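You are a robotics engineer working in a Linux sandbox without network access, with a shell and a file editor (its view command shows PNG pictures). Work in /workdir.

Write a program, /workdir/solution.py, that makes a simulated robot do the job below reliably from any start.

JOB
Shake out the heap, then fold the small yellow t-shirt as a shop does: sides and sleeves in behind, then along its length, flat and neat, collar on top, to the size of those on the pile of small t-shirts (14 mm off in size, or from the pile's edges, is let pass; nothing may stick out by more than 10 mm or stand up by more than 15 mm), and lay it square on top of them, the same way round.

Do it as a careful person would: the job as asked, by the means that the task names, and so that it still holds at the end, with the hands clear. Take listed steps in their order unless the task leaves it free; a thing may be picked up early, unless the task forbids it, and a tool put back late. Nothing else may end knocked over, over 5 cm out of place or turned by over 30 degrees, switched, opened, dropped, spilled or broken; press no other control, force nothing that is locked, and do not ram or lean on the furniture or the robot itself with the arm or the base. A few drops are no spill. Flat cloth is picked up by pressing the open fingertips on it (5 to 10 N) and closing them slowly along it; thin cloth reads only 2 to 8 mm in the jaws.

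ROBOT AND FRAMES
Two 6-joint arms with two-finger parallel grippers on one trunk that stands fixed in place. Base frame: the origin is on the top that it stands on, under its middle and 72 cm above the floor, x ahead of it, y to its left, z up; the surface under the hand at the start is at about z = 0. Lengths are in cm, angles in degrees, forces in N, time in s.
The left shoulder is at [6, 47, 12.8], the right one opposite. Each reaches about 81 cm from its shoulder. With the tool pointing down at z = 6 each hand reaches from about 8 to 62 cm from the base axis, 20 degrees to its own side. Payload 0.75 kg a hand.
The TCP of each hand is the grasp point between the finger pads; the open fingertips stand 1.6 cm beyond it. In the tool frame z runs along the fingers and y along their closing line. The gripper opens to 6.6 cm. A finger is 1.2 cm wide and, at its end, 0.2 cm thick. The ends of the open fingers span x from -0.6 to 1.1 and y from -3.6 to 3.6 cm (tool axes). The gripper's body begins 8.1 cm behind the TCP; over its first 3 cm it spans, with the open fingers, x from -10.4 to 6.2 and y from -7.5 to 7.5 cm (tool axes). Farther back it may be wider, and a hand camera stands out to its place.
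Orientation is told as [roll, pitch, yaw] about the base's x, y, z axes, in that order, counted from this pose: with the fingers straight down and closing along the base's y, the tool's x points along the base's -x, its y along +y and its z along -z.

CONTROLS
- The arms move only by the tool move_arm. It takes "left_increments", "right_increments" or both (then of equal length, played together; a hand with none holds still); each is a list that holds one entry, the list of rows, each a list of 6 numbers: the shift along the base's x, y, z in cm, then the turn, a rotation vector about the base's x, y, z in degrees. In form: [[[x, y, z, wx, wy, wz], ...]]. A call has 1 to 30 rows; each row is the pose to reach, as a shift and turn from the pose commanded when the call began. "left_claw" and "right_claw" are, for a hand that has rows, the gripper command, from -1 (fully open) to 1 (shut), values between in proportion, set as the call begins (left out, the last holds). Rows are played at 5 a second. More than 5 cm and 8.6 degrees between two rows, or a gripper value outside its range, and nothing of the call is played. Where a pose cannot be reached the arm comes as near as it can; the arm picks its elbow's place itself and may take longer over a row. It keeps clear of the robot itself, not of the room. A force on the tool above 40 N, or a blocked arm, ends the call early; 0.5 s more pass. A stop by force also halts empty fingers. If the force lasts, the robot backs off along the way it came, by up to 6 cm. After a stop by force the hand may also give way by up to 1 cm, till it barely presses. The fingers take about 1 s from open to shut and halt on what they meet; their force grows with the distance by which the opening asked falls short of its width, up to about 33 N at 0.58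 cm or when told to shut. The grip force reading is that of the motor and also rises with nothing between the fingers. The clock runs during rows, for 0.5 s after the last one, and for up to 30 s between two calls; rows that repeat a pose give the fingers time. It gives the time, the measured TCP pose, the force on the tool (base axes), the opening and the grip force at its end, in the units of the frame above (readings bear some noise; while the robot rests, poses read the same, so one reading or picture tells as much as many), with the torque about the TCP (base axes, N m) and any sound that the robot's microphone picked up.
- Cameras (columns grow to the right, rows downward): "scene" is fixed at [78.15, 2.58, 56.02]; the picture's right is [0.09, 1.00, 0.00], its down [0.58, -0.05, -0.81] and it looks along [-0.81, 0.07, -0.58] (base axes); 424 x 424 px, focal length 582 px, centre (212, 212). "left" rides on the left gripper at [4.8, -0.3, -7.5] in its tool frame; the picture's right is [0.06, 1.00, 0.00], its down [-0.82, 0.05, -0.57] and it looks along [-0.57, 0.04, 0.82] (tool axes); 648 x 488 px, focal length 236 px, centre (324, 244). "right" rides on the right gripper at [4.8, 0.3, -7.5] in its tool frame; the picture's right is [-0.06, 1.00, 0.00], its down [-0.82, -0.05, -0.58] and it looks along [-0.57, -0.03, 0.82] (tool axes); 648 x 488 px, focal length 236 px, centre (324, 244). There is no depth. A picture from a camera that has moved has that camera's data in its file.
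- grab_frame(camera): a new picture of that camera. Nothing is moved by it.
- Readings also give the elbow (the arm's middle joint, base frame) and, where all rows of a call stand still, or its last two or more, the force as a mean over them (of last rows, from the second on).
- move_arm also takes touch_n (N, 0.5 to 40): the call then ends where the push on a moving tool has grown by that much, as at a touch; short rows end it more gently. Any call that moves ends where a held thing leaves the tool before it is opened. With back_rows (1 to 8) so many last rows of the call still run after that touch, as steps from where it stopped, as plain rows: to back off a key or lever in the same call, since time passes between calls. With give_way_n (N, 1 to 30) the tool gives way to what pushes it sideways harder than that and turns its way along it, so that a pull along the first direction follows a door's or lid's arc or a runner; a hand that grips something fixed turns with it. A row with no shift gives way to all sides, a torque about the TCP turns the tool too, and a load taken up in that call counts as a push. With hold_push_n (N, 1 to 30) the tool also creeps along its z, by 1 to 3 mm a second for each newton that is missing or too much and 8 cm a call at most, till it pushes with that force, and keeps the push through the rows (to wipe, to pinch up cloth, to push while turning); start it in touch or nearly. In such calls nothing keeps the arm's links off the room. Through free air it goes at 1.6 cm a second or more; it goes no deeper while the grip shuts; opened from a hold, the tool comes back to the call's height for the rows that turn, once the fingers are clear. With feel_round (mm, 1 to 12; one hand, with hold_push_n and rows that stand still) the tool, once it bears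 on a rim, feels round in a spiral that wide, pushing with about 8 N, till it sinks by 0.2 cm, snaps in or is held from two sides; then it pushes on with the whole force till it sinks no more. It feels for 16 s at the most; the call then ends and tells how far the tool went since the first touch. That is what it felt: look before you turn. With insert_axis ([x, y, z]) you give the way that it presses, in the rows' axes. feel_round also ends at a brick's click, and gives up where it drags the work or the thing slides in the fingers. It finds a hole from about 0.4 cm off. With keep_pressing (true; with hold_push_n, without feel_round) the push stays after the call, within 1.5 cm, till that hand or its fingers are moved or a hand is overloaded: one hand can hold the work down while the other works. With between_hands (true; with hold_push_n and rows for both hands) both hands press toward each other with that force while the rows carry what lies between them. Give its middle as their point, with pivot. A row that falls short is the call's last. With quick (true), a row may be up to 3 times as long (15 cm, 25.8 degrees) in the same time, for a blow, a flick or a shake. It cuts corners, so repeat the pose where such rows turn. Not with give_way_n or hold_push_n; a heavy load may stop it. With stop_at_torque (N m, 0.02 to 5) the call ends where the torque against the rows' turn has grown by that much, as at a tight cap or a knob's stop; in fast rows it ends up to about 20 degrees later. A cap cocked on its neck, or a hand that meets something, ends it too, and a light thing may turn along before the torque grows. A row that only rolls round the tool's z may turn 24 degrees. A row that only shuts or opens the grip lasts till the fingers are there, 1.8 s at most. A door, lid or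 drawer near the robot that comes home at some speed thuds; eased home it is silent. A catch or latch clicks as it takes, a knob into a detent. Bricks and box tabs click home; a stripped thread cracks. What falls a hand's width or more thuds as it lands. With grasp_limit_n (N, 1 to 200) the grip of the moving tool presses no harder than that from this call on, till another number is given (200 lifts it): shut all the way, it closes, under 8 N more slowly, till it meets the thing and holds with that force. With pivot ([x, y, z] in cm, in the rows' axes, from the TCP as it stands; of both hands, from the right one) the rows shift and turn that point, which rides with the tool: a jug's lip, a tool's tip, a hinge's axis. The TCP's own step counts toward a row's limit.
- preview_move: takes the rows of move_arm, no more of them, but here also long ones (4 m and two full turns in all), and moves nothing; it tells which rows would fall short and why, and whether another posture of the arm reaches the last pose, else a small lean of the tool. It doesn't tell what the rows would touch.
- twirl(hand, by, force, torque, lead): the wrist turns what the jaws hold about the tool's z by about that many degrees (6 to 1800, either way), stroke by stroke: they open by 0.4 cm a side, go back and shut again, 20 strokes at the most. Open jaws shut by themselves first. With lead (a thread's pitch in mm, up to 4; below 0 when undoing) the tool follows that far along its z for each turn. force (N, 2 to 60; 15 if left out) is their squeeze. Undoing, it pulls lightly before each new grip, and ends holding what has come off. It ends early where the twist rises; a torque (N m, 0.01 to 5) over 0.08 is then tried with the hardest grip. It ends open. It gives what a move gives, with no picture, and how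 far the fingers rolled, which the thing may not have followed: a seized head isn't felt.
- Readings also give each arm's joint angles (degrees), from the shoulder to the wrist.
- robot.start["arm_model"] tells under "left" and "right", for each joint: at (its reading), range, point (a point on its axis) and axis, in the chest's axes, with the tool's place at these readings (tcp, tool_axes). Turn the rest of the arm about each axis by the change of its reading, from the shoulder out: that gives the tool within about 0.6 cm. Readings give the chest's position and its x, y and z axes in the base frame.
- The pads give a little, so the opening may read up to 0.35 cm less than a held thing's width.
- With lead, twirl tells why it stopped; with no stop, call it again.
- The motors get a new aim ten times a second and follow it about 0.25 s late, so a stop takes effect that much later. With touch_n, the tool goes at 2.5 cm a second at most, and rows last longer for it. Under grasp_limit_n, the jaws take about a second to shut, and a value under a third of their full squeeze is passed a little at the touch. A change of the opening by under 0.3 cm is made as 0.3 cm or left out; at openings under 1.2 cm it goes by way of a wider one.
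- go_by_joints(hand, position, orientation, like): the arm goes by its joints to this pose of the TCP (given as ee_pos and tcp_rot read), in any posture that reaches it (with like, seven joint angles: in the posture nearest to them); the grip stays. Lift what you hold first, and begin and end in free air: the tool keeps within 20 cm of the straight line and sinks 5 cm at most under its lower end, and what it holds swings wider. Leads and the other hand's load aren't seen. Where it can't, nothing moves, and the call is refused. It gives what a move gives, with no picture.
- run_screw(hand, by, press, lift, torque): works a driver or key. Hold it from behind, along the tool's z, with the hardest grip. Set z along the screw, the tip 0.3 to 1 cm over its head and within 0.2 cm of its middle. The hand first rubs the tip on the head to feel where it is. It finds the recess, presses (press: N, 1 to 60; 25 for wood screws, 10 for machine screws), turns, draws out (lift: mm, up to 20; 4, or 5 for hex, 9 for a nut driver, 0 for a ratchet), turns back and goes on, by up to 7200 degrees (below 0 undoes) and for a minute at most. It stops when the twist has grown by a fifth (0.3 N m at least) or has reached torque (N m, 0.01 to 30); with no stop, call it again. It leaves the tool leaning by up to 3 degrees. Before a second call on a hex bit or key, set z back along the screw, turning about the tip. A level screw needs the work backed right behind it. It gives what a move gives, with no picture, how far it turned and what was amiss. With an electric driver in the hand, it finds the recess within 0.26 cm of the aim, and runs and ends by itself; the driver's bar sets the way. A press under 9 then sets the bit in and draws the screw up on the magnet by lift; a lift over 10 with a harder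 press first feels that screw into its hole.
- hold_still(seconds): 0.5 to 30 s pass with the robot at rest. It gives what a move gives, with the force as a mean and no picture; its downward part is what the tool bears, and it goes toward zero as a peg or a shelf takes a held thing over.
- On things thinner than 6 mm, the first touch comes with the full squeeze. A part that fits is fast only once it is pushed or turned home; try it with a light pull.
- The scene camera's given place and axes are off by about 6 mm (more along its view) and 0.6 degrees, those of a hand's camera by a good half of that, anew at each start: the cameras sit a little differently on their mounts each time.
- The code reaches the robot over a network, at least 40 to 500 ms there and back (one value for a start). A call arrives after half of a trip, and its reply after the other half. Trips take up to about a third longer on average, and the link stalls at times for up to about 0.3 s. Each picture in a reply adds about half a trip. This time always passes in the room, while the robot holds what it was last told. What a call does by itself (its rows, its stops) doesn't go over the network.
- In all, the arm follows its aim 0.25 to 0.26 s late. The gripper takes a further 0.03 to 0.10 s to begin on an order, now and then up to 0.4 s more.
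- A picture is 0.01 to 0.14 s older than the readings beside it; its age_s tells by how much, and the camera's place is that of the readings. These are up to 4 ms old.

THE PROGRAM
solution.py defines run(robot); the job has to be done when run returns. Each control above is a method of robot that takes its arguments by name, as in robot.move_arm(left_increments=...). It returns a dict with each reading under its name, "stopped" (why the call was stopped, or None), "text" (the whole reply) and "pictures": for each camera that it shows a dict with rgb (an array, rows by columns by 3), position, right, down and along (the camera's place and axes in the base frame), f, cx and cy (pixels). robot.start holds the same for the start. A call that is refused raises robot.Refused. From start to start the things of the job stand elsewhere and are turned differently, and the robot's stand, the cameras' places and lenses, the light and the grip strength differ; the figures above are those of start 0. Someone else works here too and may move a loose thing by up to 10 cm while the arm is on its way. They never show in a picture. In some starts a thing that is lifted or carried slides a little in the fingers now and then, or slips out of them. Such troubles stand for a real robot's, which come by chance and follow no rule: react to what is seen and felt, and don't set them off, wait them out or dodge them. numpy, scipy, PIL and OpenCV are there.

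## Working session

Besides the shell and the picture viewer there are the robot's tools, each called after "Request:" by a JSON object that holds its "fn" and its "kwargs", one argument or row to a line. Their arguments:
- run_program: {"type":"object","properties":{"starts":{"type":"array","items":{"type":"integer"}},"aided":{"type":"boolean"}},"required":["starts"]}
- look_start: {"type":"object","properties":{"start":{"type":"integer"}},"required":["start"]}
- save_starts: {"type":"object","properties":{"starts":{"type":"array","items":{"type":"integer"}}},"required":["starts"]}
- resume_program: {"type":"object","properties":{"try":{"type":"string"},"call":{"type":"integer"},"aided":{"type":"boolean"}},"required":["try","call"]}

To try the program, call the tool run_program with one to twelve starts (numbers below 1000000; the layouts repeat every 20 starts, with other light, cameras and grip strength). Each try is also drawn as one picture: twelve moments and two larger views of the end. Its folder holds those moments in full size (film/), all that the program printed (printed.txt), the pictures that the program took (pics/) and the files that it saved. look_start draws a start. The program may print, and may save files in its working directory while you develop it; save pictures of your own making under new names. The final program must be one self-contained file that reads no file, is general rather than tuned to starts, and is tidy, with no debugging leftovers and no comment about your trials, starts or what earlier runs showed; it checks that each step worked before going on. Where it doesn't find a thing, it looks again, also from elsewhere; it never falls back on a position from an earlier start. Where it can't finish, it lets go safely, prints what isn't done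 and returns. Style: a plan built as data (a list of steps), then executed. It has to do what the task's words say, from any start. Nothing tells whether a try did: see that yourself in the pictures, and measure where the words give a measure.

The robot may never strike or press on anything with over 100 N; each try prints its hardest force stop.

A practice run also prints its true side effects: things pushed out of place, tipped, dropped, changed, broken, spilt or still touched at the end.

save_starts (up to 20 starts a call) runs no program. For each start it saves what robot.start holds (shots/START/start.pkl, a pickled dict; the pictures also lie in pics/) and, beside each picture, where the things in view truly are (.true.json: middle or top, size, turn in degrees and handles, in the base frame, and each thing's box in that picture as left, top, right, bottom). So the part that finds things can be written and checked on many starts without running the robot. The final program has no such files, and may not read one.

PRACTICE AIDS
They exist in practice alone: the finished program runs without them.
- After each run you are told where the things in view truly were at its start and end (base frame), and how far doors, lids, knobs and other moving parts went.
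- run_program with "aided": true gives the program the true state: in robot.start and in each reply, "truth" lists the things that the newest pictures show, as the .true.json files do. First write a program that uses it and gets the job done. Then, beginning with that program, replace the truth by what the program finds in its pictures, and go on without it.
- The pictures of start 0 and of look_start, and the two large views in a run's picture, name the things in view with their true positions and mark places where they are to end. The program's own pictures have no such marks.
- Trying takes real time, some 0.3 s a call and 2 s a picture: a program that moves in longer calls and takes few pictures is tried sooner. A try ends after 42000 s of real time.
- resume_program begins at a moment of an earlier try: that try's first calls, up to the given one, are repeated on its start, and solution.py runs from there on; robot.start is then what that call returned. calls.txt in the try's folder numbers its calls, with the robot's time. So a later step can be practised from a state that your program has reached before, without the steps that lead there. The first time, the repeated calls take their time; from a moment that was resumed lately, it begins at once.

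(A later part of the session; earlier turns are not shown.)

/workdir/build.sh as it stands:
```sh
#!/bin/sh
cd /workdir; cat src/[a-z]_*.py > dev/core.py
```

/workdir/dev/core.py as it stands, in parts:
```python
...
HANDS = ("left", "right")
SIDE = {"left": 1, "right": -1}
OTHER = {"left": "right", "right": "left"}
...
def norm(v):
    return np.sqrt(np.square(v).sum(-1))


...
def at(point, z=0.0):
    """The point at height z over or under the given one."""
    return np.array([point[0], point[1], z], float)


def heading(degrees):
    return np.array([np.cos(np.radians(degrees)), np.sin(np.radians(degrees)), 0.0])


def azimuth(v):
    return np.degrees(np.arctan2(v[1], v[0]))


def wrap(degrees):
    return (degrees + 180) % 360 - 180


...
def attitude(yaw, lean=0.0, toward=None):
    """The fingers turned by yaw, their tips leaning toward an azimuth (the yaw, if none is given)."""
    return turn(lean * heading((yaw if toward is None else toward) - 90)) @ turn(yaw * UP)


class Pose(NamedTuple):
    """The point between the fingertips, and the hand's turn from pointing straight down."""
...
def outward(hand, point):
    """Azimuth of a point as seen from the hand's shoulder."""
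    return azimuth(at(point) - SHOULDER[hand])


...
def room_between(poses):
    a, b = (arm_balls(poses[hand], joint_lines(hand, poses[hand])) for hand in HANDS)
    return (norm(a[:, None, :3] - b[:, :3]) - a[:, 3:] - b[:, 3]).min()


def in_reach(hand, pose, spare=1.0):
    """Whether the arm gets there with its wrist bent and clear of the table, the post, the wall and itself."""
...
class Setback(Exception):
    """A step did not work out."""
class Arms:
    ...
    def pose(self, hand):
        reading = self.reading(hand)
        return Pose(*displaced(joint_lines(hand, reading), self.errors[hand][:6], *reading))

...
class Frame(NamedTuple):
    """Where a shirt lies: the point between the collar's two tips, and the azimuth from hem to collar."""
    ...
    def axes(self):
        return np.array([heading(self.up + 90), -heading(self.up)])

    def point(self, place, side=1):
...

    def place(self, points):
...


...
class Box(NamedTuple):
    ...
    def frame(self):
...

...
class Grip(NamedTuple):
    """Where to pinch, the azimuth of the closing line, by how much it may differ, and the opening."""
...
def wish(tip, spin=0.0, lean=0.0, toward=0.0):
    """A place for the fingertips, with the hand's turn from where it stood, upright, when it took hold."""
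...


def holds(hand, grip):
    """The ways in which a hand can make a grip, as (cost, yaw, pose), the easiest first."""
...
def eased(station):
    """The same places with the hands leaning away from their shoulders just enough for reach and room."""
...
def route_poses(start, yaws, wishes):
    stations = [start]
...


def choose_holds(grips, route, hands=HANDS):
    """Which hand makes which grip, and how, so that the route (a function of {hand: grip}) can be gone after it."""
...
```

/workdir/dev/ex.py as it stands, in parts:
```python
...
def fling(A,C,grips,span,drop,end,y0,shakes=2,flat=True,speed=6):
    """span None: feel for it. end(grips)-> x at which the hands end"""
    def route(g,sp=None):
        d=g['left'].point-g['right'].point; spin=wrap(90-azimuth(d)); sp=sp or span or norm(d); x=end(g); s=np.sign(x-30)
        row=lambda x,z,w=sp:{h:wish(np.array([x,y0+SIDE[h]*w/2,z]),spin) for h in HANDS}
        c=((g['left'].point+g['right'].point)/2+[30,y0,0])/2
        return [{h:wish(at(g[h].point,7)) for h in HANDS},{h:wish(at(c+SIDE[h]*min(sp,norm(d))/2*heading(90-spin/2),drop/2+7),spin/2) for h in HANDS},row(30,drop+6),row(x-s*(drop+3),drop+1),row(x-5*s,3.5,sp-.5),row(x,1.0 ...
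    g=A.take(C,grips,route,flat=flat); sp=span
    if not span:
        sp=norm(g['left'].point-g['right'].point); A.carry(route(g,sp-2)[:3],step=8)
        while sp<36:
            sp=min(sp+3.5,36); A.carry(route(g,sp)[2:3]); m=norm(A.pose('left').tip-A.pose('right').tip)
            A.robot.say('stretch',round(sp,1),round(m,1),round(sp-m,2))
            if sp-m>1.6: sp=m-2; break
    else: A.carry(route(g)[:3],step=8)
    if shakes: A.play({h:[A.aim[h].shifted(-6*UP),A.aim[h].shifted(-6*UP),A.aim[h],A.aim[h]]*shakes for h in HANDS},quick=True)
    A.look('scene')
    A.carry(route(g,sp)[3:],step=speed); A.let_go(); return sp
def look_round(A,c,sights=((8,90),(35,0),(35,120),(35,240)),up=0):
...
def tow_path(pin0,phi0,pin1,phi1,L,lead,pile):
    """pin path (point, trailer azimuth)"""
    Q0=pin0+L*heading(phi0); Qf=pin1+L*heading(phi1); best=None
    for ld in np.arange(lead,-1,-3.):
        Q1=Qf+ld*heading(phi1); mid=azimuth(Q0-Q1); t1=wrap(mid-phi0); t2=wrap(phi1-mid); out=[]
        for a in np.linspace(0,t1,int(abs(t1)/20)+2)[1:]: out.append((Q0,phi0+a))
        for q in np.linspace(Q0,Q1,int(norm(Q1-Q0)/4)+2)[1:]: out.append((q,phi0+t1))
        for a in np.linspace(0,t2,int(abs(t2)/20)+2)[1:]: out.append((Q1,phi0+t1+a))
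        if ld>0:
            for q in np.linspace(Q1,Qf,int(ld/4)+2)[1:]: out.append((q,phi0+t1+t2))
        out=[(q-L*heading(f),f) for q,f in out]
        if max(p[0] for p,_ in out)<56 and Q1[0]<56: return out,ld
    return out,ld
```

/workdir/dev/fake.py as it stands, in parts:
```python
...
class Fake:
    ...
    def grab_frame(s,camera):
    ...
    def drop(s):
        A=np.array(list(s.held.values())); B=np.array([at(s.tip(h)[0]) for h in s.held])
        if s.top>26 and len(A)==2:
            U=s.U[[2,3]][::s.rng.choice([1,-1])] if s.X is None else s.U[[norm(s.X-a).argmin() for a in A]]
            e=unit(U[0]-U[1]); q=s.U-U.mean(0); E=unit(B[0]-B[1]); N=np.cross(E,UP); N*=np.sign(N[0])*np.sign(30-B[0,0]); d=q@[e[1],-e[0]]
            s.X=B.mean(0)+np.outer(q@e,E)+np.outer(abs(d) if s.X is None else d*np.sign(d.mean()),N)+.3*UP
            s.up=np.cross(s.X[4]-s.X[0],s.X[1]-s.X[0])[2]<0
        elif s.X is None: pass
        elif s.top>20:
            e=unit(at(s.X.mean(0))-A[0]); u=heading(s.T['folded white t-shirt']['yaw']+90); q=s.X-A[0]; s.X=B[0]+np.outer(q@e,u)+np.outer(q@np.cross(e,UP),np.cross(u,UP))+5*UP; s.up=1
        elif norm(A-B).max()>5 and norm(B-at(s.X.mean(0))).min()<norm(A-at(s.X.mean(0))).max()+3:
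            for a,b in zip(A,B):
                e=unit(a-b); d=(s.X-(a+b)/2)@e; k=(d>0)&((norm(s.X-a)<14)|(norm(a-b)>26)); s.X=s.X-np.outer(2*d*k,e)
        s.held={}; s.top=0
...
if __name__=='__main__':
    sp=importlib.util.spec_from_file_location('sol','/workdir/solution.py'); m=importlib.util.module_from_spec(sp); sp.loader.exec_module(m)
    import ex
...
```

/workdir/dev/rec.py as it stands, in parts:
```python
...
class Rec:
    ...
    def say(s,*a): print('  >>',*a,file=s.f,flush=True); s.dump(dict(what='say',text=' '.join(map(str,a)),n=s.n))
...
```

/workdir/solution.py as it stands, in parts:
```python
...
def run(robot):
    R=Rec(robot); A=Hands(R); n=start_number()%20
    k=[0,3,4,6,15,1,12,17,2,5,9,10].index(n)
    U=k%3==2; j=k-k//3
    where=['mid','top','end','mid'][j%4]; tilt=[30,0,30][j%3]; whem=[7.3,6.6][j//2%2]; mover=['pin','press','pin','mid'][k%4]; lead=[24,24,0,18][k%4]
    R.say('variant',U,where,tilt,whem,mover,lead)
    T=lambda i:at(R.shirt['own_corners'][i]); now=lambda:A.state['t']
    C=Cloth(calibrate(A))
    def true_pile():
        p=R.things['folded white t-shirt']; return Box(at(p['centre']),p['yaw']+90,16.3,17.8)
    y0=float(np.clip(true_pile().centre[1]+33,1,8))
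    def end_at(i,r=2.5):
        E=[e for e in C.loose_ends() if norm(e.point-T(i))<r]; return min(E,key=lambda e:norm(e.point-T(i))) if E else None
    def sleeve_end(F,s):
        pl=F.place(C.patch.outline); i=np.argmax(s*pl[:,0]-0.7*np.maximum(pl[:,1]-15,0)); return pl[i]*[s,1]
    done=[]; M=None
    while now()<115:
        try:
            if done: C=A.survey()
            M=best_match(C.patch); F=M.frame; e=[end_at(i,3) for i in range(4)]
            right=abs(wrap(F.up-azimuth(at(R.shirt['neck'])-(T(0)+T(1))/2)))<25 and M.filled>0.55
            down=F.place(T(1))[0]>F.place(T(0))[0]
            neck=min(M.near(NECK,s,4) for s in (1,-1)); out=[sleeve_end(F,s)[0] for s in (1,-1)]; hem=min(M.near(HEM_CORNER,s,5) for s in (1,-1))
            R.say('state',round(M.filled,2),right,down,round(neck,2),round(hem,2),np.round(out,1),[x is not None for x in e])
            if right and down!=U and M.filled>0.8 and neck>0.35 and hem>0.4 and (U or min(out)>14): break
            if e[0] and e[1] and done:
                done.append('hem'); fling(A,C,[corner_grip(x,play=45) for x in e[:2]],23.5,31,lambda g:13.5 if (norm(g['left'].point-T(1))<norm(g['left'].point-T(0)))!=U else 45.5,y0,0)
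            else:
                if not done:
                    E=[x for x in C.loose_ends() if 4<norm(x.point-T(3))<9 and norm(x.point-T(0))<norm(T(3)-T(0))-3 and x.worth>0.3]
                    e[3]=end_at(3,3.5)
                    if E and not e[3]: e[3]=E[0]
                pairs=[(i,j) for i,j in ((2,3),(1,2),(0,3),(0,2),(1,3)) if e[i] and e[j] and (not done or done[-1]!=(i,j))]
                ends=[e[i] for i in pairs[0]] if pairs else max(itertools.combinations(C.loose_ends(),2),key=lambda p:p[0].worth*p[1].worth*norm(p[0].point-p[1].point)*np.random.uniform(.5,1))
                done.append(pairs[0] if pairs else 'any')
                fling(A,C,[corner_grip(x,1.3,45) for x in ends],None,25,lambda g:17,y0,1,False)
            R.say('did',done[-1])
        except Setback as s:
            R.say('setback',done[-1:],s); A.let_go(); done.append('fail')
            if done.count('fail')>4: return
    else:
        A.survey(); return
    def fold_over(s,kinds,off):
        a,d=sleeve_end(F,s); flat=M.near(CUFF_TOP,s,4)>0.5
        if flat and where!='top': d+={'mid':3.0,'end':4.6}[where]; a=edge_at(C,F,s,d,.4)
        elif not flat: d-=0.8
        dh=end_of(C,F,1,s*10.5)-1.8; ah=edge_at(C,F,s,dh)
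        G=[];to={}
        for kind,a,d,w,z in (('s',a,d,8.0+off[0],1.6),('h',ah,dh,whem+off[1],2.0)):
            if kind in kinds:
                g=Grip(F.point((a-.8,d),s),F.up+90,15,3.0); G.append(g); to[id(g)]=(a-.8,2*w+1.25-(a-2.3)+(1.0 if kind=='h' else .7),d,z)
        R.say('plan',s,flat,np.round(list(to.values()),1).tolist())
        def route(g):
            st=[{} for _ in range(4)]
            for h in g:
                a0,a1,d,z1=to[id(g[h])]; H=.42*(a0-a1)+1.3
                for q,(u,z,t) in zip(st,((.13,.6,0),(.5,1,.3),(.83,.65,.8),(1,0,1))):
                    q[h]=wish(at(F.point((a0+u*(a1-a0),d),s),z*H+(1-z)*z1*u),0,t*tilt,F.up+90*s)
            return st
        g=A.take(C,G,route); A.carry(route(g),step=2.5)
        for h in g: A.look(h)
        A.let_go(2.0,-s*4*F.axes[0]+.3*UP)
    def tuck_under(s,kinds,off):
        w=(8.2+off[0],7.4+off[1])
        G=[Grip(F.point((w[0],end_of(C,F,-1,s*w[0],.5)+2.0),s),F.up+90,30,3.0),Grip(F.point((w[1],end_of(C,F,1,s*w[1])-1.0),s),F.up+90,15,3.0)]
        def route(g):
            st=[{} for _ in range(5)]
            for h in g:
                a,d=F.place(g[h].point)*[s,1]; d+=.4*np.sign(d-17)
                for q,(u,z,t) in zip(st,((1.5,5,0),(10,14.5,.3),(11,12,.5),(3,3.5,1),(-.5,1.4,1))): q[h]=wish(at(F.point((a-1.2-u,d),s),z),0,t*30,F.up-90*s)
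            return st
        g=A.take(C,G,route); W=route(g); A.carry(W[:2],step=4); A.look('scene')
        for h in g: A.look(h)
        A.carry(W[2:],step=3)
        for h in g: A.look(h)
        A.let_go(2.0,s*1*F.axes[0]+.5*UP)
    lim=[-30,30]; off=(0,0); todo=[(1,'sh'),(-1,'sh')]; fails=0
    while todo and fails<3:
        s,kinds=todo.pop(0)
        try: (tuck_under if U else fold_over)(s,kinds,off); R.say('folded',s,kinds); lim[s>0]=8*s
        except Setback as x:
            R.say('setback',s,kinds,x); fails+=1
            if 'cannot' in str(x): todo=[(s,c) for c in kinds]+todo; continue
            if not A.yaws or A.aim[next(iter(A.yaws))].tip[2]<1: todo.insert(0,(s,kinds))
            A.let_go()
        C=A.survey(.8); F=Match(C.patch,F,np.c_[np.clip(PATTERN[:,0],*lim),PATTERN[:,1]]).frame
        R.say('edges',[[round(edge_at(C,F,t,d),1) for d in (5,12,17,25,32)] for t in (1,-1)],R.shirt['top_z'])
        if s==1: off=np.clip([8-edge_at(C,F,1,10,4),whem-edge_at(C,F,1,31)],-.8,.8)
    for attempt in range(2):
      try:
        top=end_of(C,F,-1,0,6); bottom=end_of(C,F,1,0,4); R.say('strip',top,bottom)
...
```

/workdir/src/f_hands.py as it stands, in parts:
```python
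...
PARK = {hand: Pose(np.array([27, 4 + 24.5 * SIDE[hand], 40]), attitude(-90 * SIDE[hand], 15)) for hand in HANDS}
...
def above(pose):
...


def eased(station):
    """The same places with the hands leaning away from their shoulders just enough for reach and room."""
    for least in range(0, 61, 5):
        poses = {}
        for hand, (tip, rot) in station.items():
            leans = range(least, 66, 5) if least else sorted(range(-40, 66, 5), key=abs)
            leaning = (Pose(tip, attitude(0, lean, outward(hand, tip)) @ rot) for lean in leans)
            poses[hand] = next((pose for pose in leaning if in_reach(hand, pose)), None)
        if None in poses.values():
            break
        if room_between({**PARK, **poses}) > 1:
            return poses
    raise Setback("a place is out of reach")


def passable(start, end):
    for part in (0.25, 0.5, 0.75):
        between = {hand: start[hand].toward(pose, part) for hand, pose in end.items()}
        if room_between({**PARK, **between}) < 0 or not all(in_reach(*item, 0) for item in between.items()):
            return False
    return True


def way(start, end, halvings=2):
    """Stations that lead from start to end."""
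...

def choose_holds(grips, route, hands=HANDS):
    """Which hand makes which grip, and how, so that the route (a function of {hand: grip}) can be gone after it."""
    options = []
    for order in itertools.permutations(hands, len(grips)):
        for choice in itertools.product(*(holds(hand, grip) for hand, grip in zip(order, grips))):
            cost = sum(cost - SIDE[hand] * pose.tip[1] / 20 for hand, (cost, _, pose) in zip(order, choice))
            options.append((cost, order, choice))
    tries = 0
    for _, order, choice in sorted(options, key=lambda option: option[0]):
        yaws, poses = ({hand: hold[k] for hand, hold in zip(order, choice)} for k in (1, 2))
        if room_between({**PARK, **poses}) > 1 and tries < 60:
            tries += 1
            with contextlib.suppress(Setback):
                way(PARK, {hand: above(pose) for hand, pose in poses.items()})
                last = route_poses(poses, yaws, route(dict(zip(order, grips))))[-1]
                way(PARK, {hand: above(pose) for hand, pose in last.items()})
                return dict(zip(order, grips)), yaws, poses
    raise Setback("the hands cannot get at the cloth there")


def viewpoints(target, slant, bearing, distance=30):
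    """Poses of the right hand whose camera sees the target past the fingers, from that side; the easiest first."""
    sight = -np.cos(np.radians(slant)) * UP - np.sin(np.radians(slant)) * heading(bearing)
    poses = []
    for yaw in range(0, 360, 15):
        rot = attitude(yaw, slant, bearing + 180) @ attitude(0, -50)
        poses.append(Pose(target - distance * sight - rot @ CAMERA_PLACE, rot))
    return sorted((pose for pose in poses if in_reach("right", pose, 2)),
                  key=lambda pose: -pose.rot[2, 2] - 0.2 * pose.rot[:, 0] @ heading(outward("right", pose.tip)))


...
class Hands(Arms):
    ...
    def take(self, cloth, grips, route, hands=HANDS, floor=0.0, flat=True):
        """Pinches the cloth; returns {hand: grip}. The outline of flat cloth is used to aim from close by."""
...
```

```bash
cd /workdir/dev; cat > t3.py <<'EOF'
import core, sys, collections, numpy as np, time
from core import *
oe,op=core.eased,core.passable
cnt=collections.Counter()
fm=lambda st:str({h[0]:(np.round(p.tip).astype(int).tolist()) for h,p in st.items()})
def e2(st):
    try: return oe(st)
    except Setback:
        cnt['E '+fm(st)]+=1; raise
ow=core.way
def w2(a,b,h=2):
    try: return ow(a,b,h)
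    except Setback:
        if h==2: cnt['W '+fm(a)+fm(b)]+=1
        raise
core.eased=e2; core.way=w2
def side(F,s,tilt=0,play=15):
    G=[];to={}
    for a,d,a1 in((17.6,13.3,2),(11.9,32.5,6)):
        g=Grip(F.point((a,d),s),F.up+90,play,3.0); G.append(g); to[id(g)]=(a,a1,d,2)
    def route(g):
        st=[{} for _ in range(4)]
        for h in g:
            a0,a1,d,z1=to[id(g[h])]; H=.42*(a0-a1)+1.3
            for q,(u,z,t) in zip(st,((.13,.6,0),(.5,1,.3),(.83,.65,.8),(1,0,1))):
                q[h]=wish(at(F.point((a0+u*(a1-a0),d),s),z*H+(1-z)*z1*u),0,t*tilt,F.up+90*s)
        return st
    cnt.clear()
    try:
        g,y,p=choose_holds(G,route); L=route_poses(p,y,route(g))[-1]
        ln=lambda q:f"{np.degrees(np.arccos(min(q.rot[2,2],1))):.0f}@{azimuth(-q.rot[:,2]):.0f}"
        return ' '.join(f"{h[0]}:{round(wrap(y[h]))} {ln(p[h])}>{ln(L[h])}" for h in g)
    except Setback: return 'FAIL '+str([[len(holds(h,g)) for h in HANDS] for g in G])+str(cnt.most_common(2))
if __name__=='__main__':
  for up in (0,180,200,220):
    for y0 in(1,8):
        F=Frame(np.array([29.5,y0,0])+17*heading(up),up)
        for s in(1,-1): print(up,y0,s,side(F,s))
EOF
OMP_NUM_THREADS=1 python3 t3.py
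```

```text
0 1 1 FAIL [[40, 0], [42, 0]][]
0 1 -1 FAIL [[0, 42], [0, 39]][]
0 8 1 FAIL [[38, 0], [42, 0]][]
0 8 -1 r:0 0@-180>25@63 l:0 0@-180>25@-80
180 1 1 FAIL [[0, 42], [0, 26]][]
180 1 -1 FAIL [[42, 0], [30, 0]][]
180 8 1 r:0 10@-0>20@70 l:-15 30@-15>20@-49
180 8 -1 FAIL [[39, 0], [33, 0]][]
200 1 1 FAIL [[0, 32], [0, 15]][]
200 1 -1 r:35 30@35>0@-180 l:20 0@-180>0@-180
200 8 1 r:20 10@20>0@-180 l:5 20@5>0@-180
200 8 -1 FAIL [[42, 0], [42, 0]][]
220 1 1 FAIL [[0, 19], [0, 8]][]
220 1 -1 r:40 20@40>0@-180 l:40 0@-180>0@-180
220 8 1 r:40 0@-180>0@-180 l:25 10@25>0@-180
220 8 -1 r:55 30@55>0@-180 l:40 0@-180>0@-180
```

```bash
cd /workdir/dev; cat > t4.py <<'EOF'
from t3 import *
ln=lambda q:f"{np.degrees(np.arccos(min(q.rot[2,2],1))):.0f}"
def tryit(G,route):
    cnt.clear()
    try:
        g,y,p=choose_holds(G,route); L=route_poses(p,y,route(g))[-1]
        return ' '.join(f"{h[0]}{ln(p[h])}>{ln(L[h])}" for h in g)
    except Setback: return 'FAIL'
def side2(F,s):
    r=side(F,s); return 'FAIL' if 'FAIL' in r else ' '.join(w[0] if ':' in w else w.split('@')[0]+'>'+w.split('>')[1].split('@')[0] for w in r.split())
def length(F):
    G=[Grip(F.point((6.3,3),s),F.up,15,3.6) for s in (1,-1)]
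    return tryit(G,lambda g:[{h:wish(at(F.point((F.place(g[h].point)[0],d)),z)) for h in g} for d,z in((5,5),(16,12),(27.5,3.3))])
def lay(F):
    s=np.sign(F.axes[0][1]+1e-6); st=[]
    try:
        for d,z in((0,32),(17,16),(33.5,1)):
            st.append(eased({h:Pose(at(F.point((11.7,d),s*SIDE[h]),z),attitude(F.up-90*s*SIDE[h])) for h in HANDS}))
        return ' '.join(ln(q['left'])+'/'+ln(q['right']) for q in st)
    except Setback: return 'FAIL%d'%len(st)
for up in (45,60,120,135,210,225,240,255,300,315,330):
  for x0 in (29,33):
    for y0 in(0,4,8):
        F=Frame(np.array([x0,y0,0])+17*heading(up),up)
        print(up,x0,y0,'|',lay(F),'|',side2(F,1),'|',side2(F,-1),'|',length(F))
EOF
time OMP_NUM_THREADS=1 python3 t4.py
```

```text
45 29 0 | FAIL2 | l 10>20 r 0>20 | FAIL | FAIL
45 29 4 | FAIL2 | l 0>0 r 0>0 | FAIL | FAIL
45 29 8 | FAIL0 | l 0>0 r 0>0 | FAIL | FAIL
45 33 0 | 0/65 5/5 5/5 | l 0>0 r 0>0 | FAIL | FAIL
45 33 4 | FAIL0 | l 0>0 r 0>0 | FAIL | FAIL
45 33 8 | FAIL0 | l 0>0 r 0>0 | FAIL | FAIL
60 29 0 | 0/65 5/5 10/10 | l 0>15 r 20>15 | FAIL | FAIL
60 29 4 | FAIL0 | l 10>15 r 0>15 | l 30>15 r 0>15 | FAIL
60 29 8 | FAIL0 | l 20>15 r 0>15 | l 20>15 r 0>15 | FAIL
60 33 0 | FAIL0 | l 10>15 r 10>15 | FAIL | FAIL
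60 33 4 | FAIL0 | l 0>15 r 20>15 | FAIL | FAIL
60 33 8 | FAIL0 | l 20>20 r 0>20 | l 40>15 r 0>15 | FAIL
120 29 0 | FAIL0 | l 0>0 r 0>0 | l 0>20 r 20>20 | r20>20 l10>20
120 29 4 | 0/40 10/10 25/0 | l 0>15 r 10>15 | l 0>15 r 20>15 | r20>20 l10>20
120 29 8 | 0/50 10/10 15/5 | l 0>15 r 10>15 | l 0>15 r 30>15 | FAIL
120 33 0 | 0/35 10/5 40/0 | l 0>0 r 0>0 | l 0>20 r 20>20 | r20>25 l10>25
120 33 4 | 0/40 10/10 30/0 | l 0>0 r 0>0 | l 0>15 r 40>15 | r30>25 l0>25
120 33 8 | 0/50 10/10 25/5 | l 0>15 r 10>15 | FAIL | r30>25 l0>25
135 29 0 | FAIL0 | l 10>0 r 0>0 | FAIL | r20>20 l10>20
135 29 4 | FAIL0 | l 0>0 r 0>0 | FAIL | r20>20 l10>20
135 29 8 | FAIL0 | l 0>0 r 0>0 | FAIL | r20>20 l10>20
135 33 0 | 0/25 5/5 30/0 | l 10>0 r 0>0 | FAIL | r20>20 l10>20
135 33 4 | 0/30 5/5 25/0 | l 0>0 r 0>0 | FAIL | r20>20 l10>20
135 33 8 | 0/40 5/5 15/5 | l 0>0 r 0>0 | FAIL | r30>20 l0>20
210 29 0 | 35/0 5/5 0/15 | FAIL | r 20>0 l 0>0 | r40>30 l10>30
210 29 4 | 15/0 5/5 0/20 | r 20>0 l 40>0 | r 30>0 l 0>0 | r10>20 l20>20
210 29 8 | 5/5 5/5 0/30 | r 10>0 l 20>0 | FAIL | r0>20 l30>20
210 33 0 | 10/0 5/5 0/20 | FAIL | r 20>0 l 0>0 | r0>20 l30>20
210 33 4 | 5/5 5/5 0/30 | FAIL | r 30>0 l 0>0 | r10>20 l20>20
210 33 8 | 5/5 0/10 0/40 | r 10>0 l 30>0 | FAIL | r10>30 l20>15
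225 29 0 | FAIL0 | FAIL | r 10>0 l 0>0 | r10>20 l20>20
225 29 4 | 45/0 5/5 0/35 | r 0>25 l 30>25 | r 20>0 l 0>0 | r10>20 l20>20
225 29 8 | 25/0 5/10 0/40 | r 0>0 l 0>0 | FAIL | r10>30 l20>15
225 33 0 | 25/0 5/5 0/30 | FAIL | r 10>0 l 0>0 | r0>20 l30>20
225 33 4 | 15/0 5/10 0/40 | FAIL | r 20>0 l 0>0 | r10>25 l20>20
225 33 8 | FAIL2 | r 10>0 l 20>0 | r 30>5 l 0>0 | r0>35 l30>10
240 29 0 | FAIL0 | r 0>20 l 20>20 | r 0>0 l 0>0 | r10>20 l20>20
240 29 4 | 25/0 5/10 0/40 | r 0>0 l 0>0 | r 10>15 l 0>15 | r10>25 l20>20
240 29 8 | FAIL2 | r 10>0 l 0>0 | r 20>15 l 0>15 | r10>35 l20>15
240 33 0 | 35/0 5/10 0/40 | r 0>20 l 20>20 | r 0>0 l 0>0 | r0>25 l30>25
240 33 4 | 25/0 5/15 0/50 | r 10>20 l 10>20 | r 10>15 l 0>15 | r0>30 l30>15
240 33 8 | FAIL2 | r 10>0 l 0>0 | r 20>10 l 0>10 | r0>40 l30>15
255 29 0 | 45/0 10/10 0/40 | r 0>15 l 20>15 | r 10>10 l 20>10 | r0>20 l20>15
255 29 4 | 35/5 10/15 0/50 | r 10>15 l 10>15 | r 0>10 l 20>10 | r10>30 l20>25
255 29 8 | FAIL2 | r 20>15 l 0>15 | r 10>15 l 0>15 | r10>40 l20>20
255 33 0 | 45/5 10/15 0/45 | r 10>15 l 10>15 | r 0>15 l 10>15 | r0>25 l30>25
255 33 4 | FAIL2 | r 20>15 l 0>15 | r 0>15 l 10>15 | r0>35 l30>20
255 33 8 | FAIL2 | r 20>20 l 0>20 | r 10>15 l 0>15 | r0>45 l30>15
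300 29 0 | 65/0 5/5 10/10 | FAIL | r 0>15 l 20>15 | FAIL
300 29 4 | 55/0 10/10 10/10 | FAIL | r 0>15 l 20>15 | FAIL
300 29 8 | 50/0 10/10 0/15 | FAIL | r 0>15 l 20>15 | FAIL
300 33 0 | FAIL0 | FAIL | r 10>15 l 10>15 | FAIL
300 33 4 | 60/0 10/10 0/10 | FAIL | r 20>15 l 0>15 | FAIL
300 33 8 | 55/5 10/10 0/20 | FAIL | r 0>15 l 20>15 | FAIL
315 29 0 | FAIL2 | FAIL | r 10>20 l 0>20 | FAIL
315 29 4 | 50/0 5/5 5/5 | FAIL | r 10>20 l 0>20 | l40>25 r10>25
315 29 8 | 45/5 5/5 0/5 | FAIL | r 0>0 l 0>0 | l20>20 r20>20
315 33 0 | 65/0 5/5 5/5 | FAIL | r 0>0 l 0>0 | FAIL
315 33 4 | 55/5 5/5 5/5 | FAIL | r 0>0 l 0>0 | FAIL
315 33 8 | 50/10 5/5 0/5 | FAIL | r 0>5 l 0>0 | FAIL
330 29 0 | FAIL2 | FAIL | r 0>0 l 0>0 | l40>25 r10>25
330 29 4 | FAIL2 | FAIL | r 0>0 l 0>0 | l20>25 r30>25
330 29 8 | 35/15 5/5 5/5 | FAIL | r 0>0 l 0>0 | l10>20 r20>20
330 33 0 | 55/10 5/5 5/5 | FAIL | r 0>0 l 0>0 | l40>25 r10>25
330 33 4 | 50/15 5/5 5/5 | FAIL | r 0>0 l 0>0 | l30>25 r20>25
330 33 8 | 40/25 5/5 5/5 | FAIL | r 0>5 l 0>0 | l30>25 r20>25
real	0m10.531s
user	0m10.472s
sys	0m0.056s
```

```bash
cd /workdir && python3 - <<'EOF'
p='src/f_hands.py'; s=open(p).read()
a=s.index('def eased'); b=s.index('def passable')
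s=s[:a]+'''def reachable(hand, pose):
    """The pose, leaning from or to the shoulder just enough for the arm's reach."""
    leaning = (Pose(pose.tip, attitude(0, lean, outward(hand, pose.tip)) @ pose.rot)
               for lean in sorted(range(-40, 66, 5), key=abs))
    return next((pose for pose in leaning if in_reach(hand, pose)), None)


def eased(station):
    """The same places with the hands leaning just enough for reach and for room between them."""
    for lean, facing in itertools.product(range(0, 51, 5), (True, False)):
        poses = {}
        for hand, (tip, rot) in station.items():
            toward = azimuth({**PARK, **station}[OTHER[hand]].tip - tip) if facing else outward(hand, tip)
            poses[hand] = reachable(hand, Pose(tip, attitude(0, lean, toward) @ rot))
        if None not in poses.values() and room_between({**PARK, **poses}) > 1:
            return poses
        if None in poses.values() and not lean:
            break
    raise Setback("a place is out of reach")


'''+s[b:]
open(p,'w').write(s)
p='dev/ex.py'; s=open(p).read()
a=s.index("        d=g['left'].point-g['right'].point; spin"); b=s.index("    g=A.take(C,grips,route,flat=flat); sp=span")
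s=s[:a]+'''        mid,course=end(g); line=90+(course+90)%180-90; u=heading(course)
        d=g['left'].point-g['right'].point; spin=line-90-wrap(azimuth(d)-90); sp=sp or span or norm(d)
        row=lambda c,z,w=sp,f=1:{h:wish(at(c+SIDE[h]*w/2*heading(line-spin*(1-f)),z),spin*f) for h in HANDS}
        c=((g['left'].point+g['right'].point)/2+mid)/2; e=mid+(drop+1)/2*u
        return [{h:wish(at(g[h].point,7)) for h in HANDS},row(c,drop/2+7,min(sp,norm(d)),.3),row(mid,drop+5,sp,.7),row(mid-5*u,drop+4),row(e-(drop-1)*u,drop-1),row(e-5*u,3.5,sp-.5),row(e,1.0,sp-1)]
'''+s[b:].replace('[:3],step=8','[:4],step=8').replace('[2:3]','[3:4]').replace('[3:],step=speed','[4:],step=speed')
open(p,'w').write(s)
p='solution.py'; s=open(p).read()
a=s.index("    U=k%3==2"); b=s.index("    T=lambda")
s=s[:a]+'''    mode='SSUHSFUSHSUF'[k]; U=mode=='U'; j=[0,1,0,0,2,2,1,3,1,4,2,5][k]
    where=['mid','top','end','mid'][j%4]; tilt=[30,0,30][j%3]; whem=[7.3,6.6][j//2%2]-1.0*(mode=='H'); mover=['pin','press','pin','mid','pin'][k%5]; lead=[24,24,0,18,0][k%5]
    R.say('variant',mode,where,tilt,whem,mover,lead)
'''+s[b:]
s=s.replace("    y0=float(np.clip(true_pile().centre[1]+33,1,8))\n","""    p=true_pile(); yl=max(p.frame.point((a,d))[1] for a in(-8,8) for d in(-9,9)); y0=float(np.clip(yl+22,1,8)); y1=float(np.clip(yl+19.5,2,6))
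    def goal(g):
        one_left=norm(g['left'].point-T(1))<norm(g['left'].point-T(0))
        if mode!='S': return np.array([29.5,y0,0]),180 if one_left!=U else 0
        if not one_left: return np.array([29,y1,0]),58
        if abs(T(0)[1]-T(1)[1])<15 and done[-2:]==['hem','hem']: raise Setback('cross')
        return np.array([29,6,0]),-62
""")
s=s.replace("lambda g:13.5 if (norm(g['left'].point-T(1))<norm(g['left'].point-T(0)))!=U else 45.5,y0,0)","goal,y0,0)")
s=s.replace("lambda g:17,y0,1,False","lambda g:(np.array([29,y0,0]),180),y0,1,False")
s=s.replace("(U or min(out)>14): break","(U or min(out)>14) and (mode!='S' or abs(wrap(F.up-240))<25): break")
s=s.replace("todo=[(1,'sh'),(-1,'sh')];","todo=[(s,c) for s in(1,-1) for c in {'H':'hs','F':'sh'}.get(mode,['sh'])];")
open(p,'w').write(s)
EOF
./build.sh; cd dev; (OMP_NUM_THREADS=1 python3 fake.py 0 3 4 6 15 1 > /tmp/a.txt 2>&1 &  OMP_NUM_THREADS=1 python3 fake.py 12 17 2 5 9 10 > /tmp/b.txt 2>&1; wait); for n in 0 3 4 6 15 1 12 17 2 5 9 10; do echo == $n; grep '>>' /tmp/f_start$n/trace.txt | grep 'variant\|did\|setback\|folded\|tow' | cut -c6-80 | tr '\n' ';'; echo; grep -c look_round/look /tmp/f_start$n/trace.txt; done; grep -v '>>' /tmp/a.txt /tmp/b.txt
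```

```text
== 0
variant S mid 30 7.3 pin 24;did (2, 3);did hem;did hem;did hem;did hem;did hem;did hem;
0
== 3
variant S top 0 7.3 press 24;did (2, 3);did hem;did hem;did hem;did hem;did hem;did hem;
0
== 4
variant U mid 30 7.3 pin 0;did (2, 3);did hem;folded 1 sh;folded -1 sh;folded length;tow 0.0 18 37 43;did tow;
6
== 6
variant H mid 30 6.3 mid 18;did (2, 3);did hem;folded 1 h;folded 1 s;folded -1 h;folded -1 s;folded length;tow 9.0 22 -180 31;did tow;
6
== 15
variant S end 30 6.6 pin 0;did (2, 3);did hem;did hem;did hem;did hem;did hem;did hem;
0
== 1
variant F end 30 6.6 pin 24;did (2, 3);did hem;folded 1 s;folded 1 h;folded -1 s;folded -1 h;folded length;tow 15.0 26 -141 26;did tow;
6
== 12
variant U top 0 7.3 press 24;did (2, 3);did hem;folded 1 sh;folded -1 sh;folded length;did slide;tow 21.0 20 37 56;did tow;
9
== 17
variant S mid 30 6.6 pin 0;did (2, 3);did hem;did hem;did hem;did hem;did hem;did hem;
0
== 2
variant H top 0 6.3 mid 18;did (2, 3);did hem;folded 1 h;folded 1 s;folded -1 h;folded -1 s;folded length;tow 12.0 25 0 15;did tow;
6
== 5
variant S mid 0 7.3 pin 0;did (2, 3);did hem;did hem;did hem;did hem;did hem;did hem;
0
== 9
variant U end 30 6.6 pin 24;did (2, 3);did hem;folded 1 sh;setback -1 sh the hands cannot get at the cloth there;setback -1 s the hands cannot get at the cloth there;setback -1 s the hands cannot get at the cloth there;folded length;tow 12.0 25 -148 -1;setback transfer the hands cannot get at the cloth there;
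3
== 10
variant F top 30 7.3 press 24;did (0, 3);did hem;folded 1 s;folded 1 h;folded -1 s;folded -1 h;folded length;did slide;tow 24.0 21 -48 82;did tow;
9
/tmp/a.txt:0 t 122 off [17.4 55.5 -2.7]
/tmp/a.txt:3 t 123 off [18.3 59.4 -2.7]
/tmp/a.txt:4 t 124 off [ 2.3 48.7 -2.7]
/tmp/a.txt:6 t 148 off [-7.9 33.9 -2.7]
/tmp/a.txt:15 t 124 off [16.9 68.6 -2.7]
/tmp/a.txt:1 t 152 off [-5.3 43.8 -2.7]
/tmp/b.txt:12 t 139 off [ 0.4 33.9 -2.7]
/tmp/b.txt:17 t 124 off [11.  56.5 -2.7]
/tmp/b.txt:2 t 154 off [ 3.3 41.7 -2.7]
/tmp/b.txt:5 t 123 off [17.4 56.3 -2.7]
/tmp/b.txt:9 t 85 off [-1.4 33.  -2.7]
/tmp/b.txt:10 t 166 off [ 0.6 32.8 -2.7]
```

```bash
cd /workdir && python3 - <<'EOF'
p='src/f_hands.py'; s=open(p).read()
a=s.index('def choose_holds'); b=s.index('def viewpoints')
s=s[:a]+'''def choose_holds(grips, route, hands=HANDS):
    """Which hand makes which grip, and how, so that the route (a function of {hand: grip}) can be gone after it."""
    options = []
    for order in itertools.permutations(hands, len(grips)):
        shares = dict(zip(order, grips))
        if route(shares):
            for choice in itertools.product(*(holds(*share) for share in shares.items())):
                cost = sum(cost - SIDE[hand] * pose.tip[1] / 20 for hand, (cost, _, pose) in zip(order, choice))
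                options.append((cost, shares, choice))
    tries = 0
    for _, shares, choice in sorted(options, key=lambda option: option[0]):
        yaws, poses = ({hand: hold[k] for hand, hold in zip(shares, choice)} for k in (1, 2))
        if tries < 60 and room_between({**PARK, **poses}) > 1:
            tries += 1
            with contextlib.suppress(Setback):
                way(PARK, {hand: above(pose) for hand, pose in poses.items()})
                last = route_poses(poses, yaws, route(shares))[-1]
                way(PARK, {hand: above(pose) for hand, pose in last.items()})
                return shares, yaws, poses
    raise Setback("the hands cannot get at the cloth there")


'''+s[b:]
open(p,'w').write(s)
p='solution.py'; s=open(p).read()
s=s.replace("if abs(T(0)[1]-T(1)[1])<15 and done[-2:]==['hem','hem']: raise Setback('cross')","if abs(T(0)[1]-T(1)[1])<15 and done[-2:]==['hem','hem']: return None")
s=s.replace("if 'cannot' in str(x): todo=","if 'cannot' in str(x) and not U: todo=")
s=s.replace("F.up+90,30,3.0),Grip(F.point((w[1]","F.up+90,30+30*fails,3.0),Grip(F.point((w[1]").replace("-1.0),s),F.up+90,15,3.0)]","-1.0),s),F.up+90,15+30*fails,3.0)]")
s=s.replace("F.up+90,15,3.0); G.append","F.up+90,30,3.0); G.append")
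s=s.replace("if mode!='S': return np.array([29.5,y0,0])","if mode!='S': return np.array([29.5,y0-2*U,0])")
open(p,'w').write(s)
p='dev/ex.py'; s=open(p).read()
s=s.replace("        mid,course=end(g);","        if end(g) is None: return None\n        mid,course=end(g);")
s=s.replace("if max(p[0] for p,_ in out)<56 and Q1[0]<56","if max(p[0] for p,_ in out)<56 and Q1[0]<56")
open(p,'w').write(s)
p='dev/fake.py'; s=open(p).read()
s=s.replace("N*=np.sign(N[0])*np.sign(30-B[0,0])","N*=np.sign(N@([29,4,0]-B.mean(0)))")
open(p,'w').write(s)
EOF
cat > dev/dry.sh <<'EOF'
#!/bin/bash
cd /workdir && ./build.sh; cd dev; L=("$@"); h=$(( (${#L[@]}+1)/2 ))
OMP_NUM_THREADS=1 python3 fake.py ${L[@]:0:$h} > /tmp/a.txt 2>&1 &
OMP_NUM_THREADS=1 python3 fake.py ${L[@]:$h} > /tmp/b.txt 2>&1; wait
for n in $@; do echo -n "== $n "; grep '>>' /tmp/f_start$n/trace.txt | grep 'variant\|did\|setback\|folded\|tow' | cut -c6-80 | tr '\n' ';'; echo; done; grep -hv '>>' /tmp/a.txt /tmp/b.txt
EOF
chmod +x dev/dry.sh; time dev/dry.sh 0 3 15 17 5 9
```

```text
== 0 variant S mid 30 7.3 pin 24;did (2, 3);did hem;folded 1 sh;folded -1 sh;folded length;tow 15.0 19 97 19;did tow;
== 3 variant S top 0 7.3 press 24;did (2, 3);did hem;folded 1 sh;folded -1 sh;folded length;did slide;tow 21.0 21 97 36;did tow;
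== 15 variant S end 30 6.6 pin 0;did (2, 3);did hem;folded 1 sh;folded -1 sh;folded length;tow 0.0 17 95 41;did tow;
== 17 variant S mid 30 6.6 pin 0;did (2, 3);did hem;folded 1 sh;folded -1 sh;folded length;tow 0.0 16 96 9;did tow;
== 5 variant S mid 0 7.3 pin 0;did (2, 3);did hem;folded 1 sh;folded -1 sh;folded length;tow 0.0 11 97 73;did tow;
== 9 variant U end 30 6.6 pin 24;did (2, 3);did hem;folded 1 sh;folded -1 sh;folded length;tow 12.0 25 -147 -1;setback transfer the hands cannot get at the cloth there;
0 t 125 off [ 4.2 35.9 -2.7]
3 t 139 off [ 5.2 39.8 -2.7]
15 t 126 off [ 3.6 48.4 -2.7]
17 t 123 off [-2.5 36.5 -2.7]
5 t 124 off [ 4.4 36.5 -2.7]
9 t 100 off [-1.4 30.9 -2.7]
real	0m18.893s
user	0m34.416s
sys	0m0.919s
```

```bash
cd /workdir && python3 - <<'EOF'
p='solution.py'; s=open(p).read()
s=s.replace("        path,ld=tow_path(pin0,phi0,pin1,phi1,r+42/r,lead,pile); R.say('tow',ld,len(path),round(phi0),round(phi1))\n","")
s=s.replace("        g=A.take(C,[Grip(pin0,phi0,45 if mover!='mid' else 15,4.5)],route,('right',),flat=False); W=route(g); N=len(W)\n",
"""        G=[Grip(pin0,phi0,45 if mover!='mid' else 15,4.5)]
        for le,follow in ((lead,1),(lead/3,1),(0,1),(0,.5),(0,0)):
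            path,ld=tow_path(pin0,phi0,pin1,phi1,r+42/r,le,pile); R.say('tow',ld,follow,len(path),round(phi0),round(phi1))
            try: choose_holds(G,route,('right',)); break
            except Setback: pass
        g=A.take(C,G,route,('right',),flat=False); W=route(g); N=len(W)
""").replace("f-phi0,20,f)","(f-phi0)*follow,20,f)").replace("path[-1][1]-phi0,30","(path[-1][1]-phi0)*follow,30")
open(p,'w').write(s)
EOF
dev/dry.sh 20 23 35 37 25 9 40 43; cp solution.py dev/s007.py
cat > solution.py <<'EOF'
import time,os
def run(robot):
    print(os.getcwd(), robot.start.get('t'), list(robot.start.keys())[:8], time.time()%10000)
    for i in range(8): robot.grab_frame(camera='left')
    print(time.time()%10000)
EOF
```

```text
== 20 variant S mid 30 7.3 pin 24;did (2, 3);did hem;folded 1 sh;folded -1 sh;folded length;tow 15.0 1 19 97 19;did tow;
== 23 variant S top 0 7.3 press 24;did (2, 3);did hem;did hem;folded 1 sh;folded -1 sh;folded length;did slide;tow 18.0 1 18 97 35;did tow;
== 35 variant S end 30 6.6 pin 0;did (2, 3);did hem;did hem;folded 1 sh;folded -1 sh;folded length;tow 0.0 1 17 95 40;did tow;
== 37 variant S mid 30 6.6 pin 0;did (2, 3);did hem;did hem;folded 1 sh;folded -1 sh;folded length;tow 0.0 1 16 96 9;did tow;
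== 25 variant S mid 0 7.3 pin 0;did (2, 3);did hem;folded 1 sh;folded -1 sh;folded length;tow 0.0 1 11 97 73;did tow;
== 9 variant U end 30 6.6 pin 24;did (2, 3);did hem;folded 1 sh;folded -1 sh;folded length;tow 12.0 1 25 -147 -1;tow 8.0 1 24 -147 -1;tow 0.0 1 20 -147 -1;tow 0.0 0.5 20 -147 -1;tow 0.0 0 20 -147 -1;setback transfer the hands cannot get at the cloth there;
== 40 variant S mid 30 7.3 pin 24;did (2, 3);did hem;folded 1 sh;folded -1 sh;folded length;tow 15.0 1 19 97 19;did tow;
== 43 variant S top 0 7.3 press 24;did (2, 3);did hem;folded 1 sh;folded -1 sh;folded length;did slide;tow 21.0 1 21 97 36;did tow;
20 t 125 off [ 4.2 35.9 -2.7]
23 t 154 off [ 5.2 40.  -2.7]
35 t 142 off [ 3.6 48.4 -2.7]
37 t 141 off [-2.4 36.6 -2.7]
25 t 124 off [ 4.4 36.5 -2.7]
9 t 100 off [-1.4 30.9 -2.7]
40 t 125 off [ 4.2 35.9 -2.7]
43 t 139 off [ 5.2 39.8 -2.7]
```

Request:
{"fn": "resume_program", "kwargs": {
  "try": "006_start12",
  "call": 10,
  "aided": true
}}

```text
start 12: the program ran to its end; ended at 18 s after 8 calls; force stops 0; side effects: none; picture: runs/007_start12/film.png
truly, at the start (base frame, cm): small yellow t-shirt middle [35.7, 7.5, 2.1], its own corners (two of the hem, then the upper outer ends) [[40.8, 16.0, 0.2], [36.0, 14.0, 2.2], [25.5, 14.3, 0.3], [40.5, -1.2, 0.1]], the middle of its top edge [26.7, 9.4, 0.8], 27% lying open; folded white t-shirt middle [29.1, -32.9, 3.0], turned -71.0 degrees; folded pink t-shirt middle [29.5, -33.1, 1.0], turned -72.0 degrees; glass cloth middle [74.2, 21.5, 16.1], its own corners [[80.5, 31.3, 5.9], [66.7, 13.7, 5.7], [67.9, 12.6, 6.0], [82.0, 29.5, 6.0]], 13% lying open; lowest towel arm middle [76.5, 24.4, 26.0], turned to 42.0 degrees (shut 0.0, open 122.0)
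truly, at the end (base frame, cm): small yellow t-shirt middle [35.7, 7.5, 2.1], its own corners (two of the hem, then the upper outer ends) [[40.8, 16.0, 0.2], [36.0, 14.0, 2.2], [25.5, 14.3, 0.3], [40.5, -1.2, 0.1]], the middle of its top edge [26.7, 9.4, 0.8], 27% lying open; folded white t-shirt middle [29.1, -32.9, 3.0], turned -71.0 degrees; folded pink t-shirt middle [29.5, -33.1, 1.0], turned -72.0 degrees; top towel arm middle [71.7, 31.3, 35.0], turned to 12.0 degrees (shut 0.0, open 122.0)
truly, parts that move: lowest towel arm turns from 0 (shut) to 122 (open) degrees: 42 at the start, 42 to 42 on the way, 42 at the end; top towel arm turns from 0 (shut) to 122 (open) degrees: 12 at the start, 12 to 12 on the way, 12 at the end
/workdir/runs/007_start12 12.1 ['stopped', 'text', 't', 'left_ee_pos', 'left_tcp_rot', 'left_ft_force', 'left_torque', 'left_finger_gap'] 5406.841910362244
5436.008214473724
```

Request:
{"fn": "resume_program", "kwargs": {
  "try": "006_start0",
  "call": 10,
  "aided": true
}}

```text
start 0: the program ran to its end; ended at 10 s after 8 calls; force stops 0; side effects: none; picture: runs/008_start0/film.png
truly, at the start (base frame, cm): small yellow t-shirt middle [35.6, 7.1, 2.1], its own corners (two of the hem, then the upper outer ends) [[42.1, -0.5, 0.2], [41.7, 4.7, 2.2], [45.3, 14.6, 0.3], [25.8, 5.3, 0.1]], the middle of its top edge [40.3, 14.9, 0.8], 26% lying open; folded white t-shirt middle [29.0, -26.8, 3.0], turned -112.0 degrees; folded pink t-shirt middle [29.2, -27.2, 1.0], turned -113.0 degrees
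truly, at the end (base frame, cm): small yellow t-shirt middle [35.6, 7.1, 2.1], its own corners (two of the hem, then the upper outer ends) [[42.1, -0.5, 0.2], [41.7, 4.7, 2.2], [45.3, 14.6, 0.3], [25.8, 5.3, 0.1]], the middle of its top edge [40.3, 14.9, 0.8], 26% lying open; folded white t-shirt middle [29.0, -26.8, 3.0], turned -112.0 degrees; folded pink t-shirt middle [29.2, -27.2, 1.0], turned -113.0 degrees
truly, parts that move: lowest towel arm turns from 0 (shut) to 122 (open) degrees: 42 at the start, 42 to 42 on the way, 42 at the end
/workdir/runs/008_start0 7.9 ['stopped', 'text', 't', 'left_ee_pos', 'left_tcp_rot', 'left_ft_force', 'left_torque', 'left_finger_gap'] 5536.84716129303
5553.415801286697
```

```bash
cd /workdir && cp dev/s007.py solution.py
```

```text
(no output)
```

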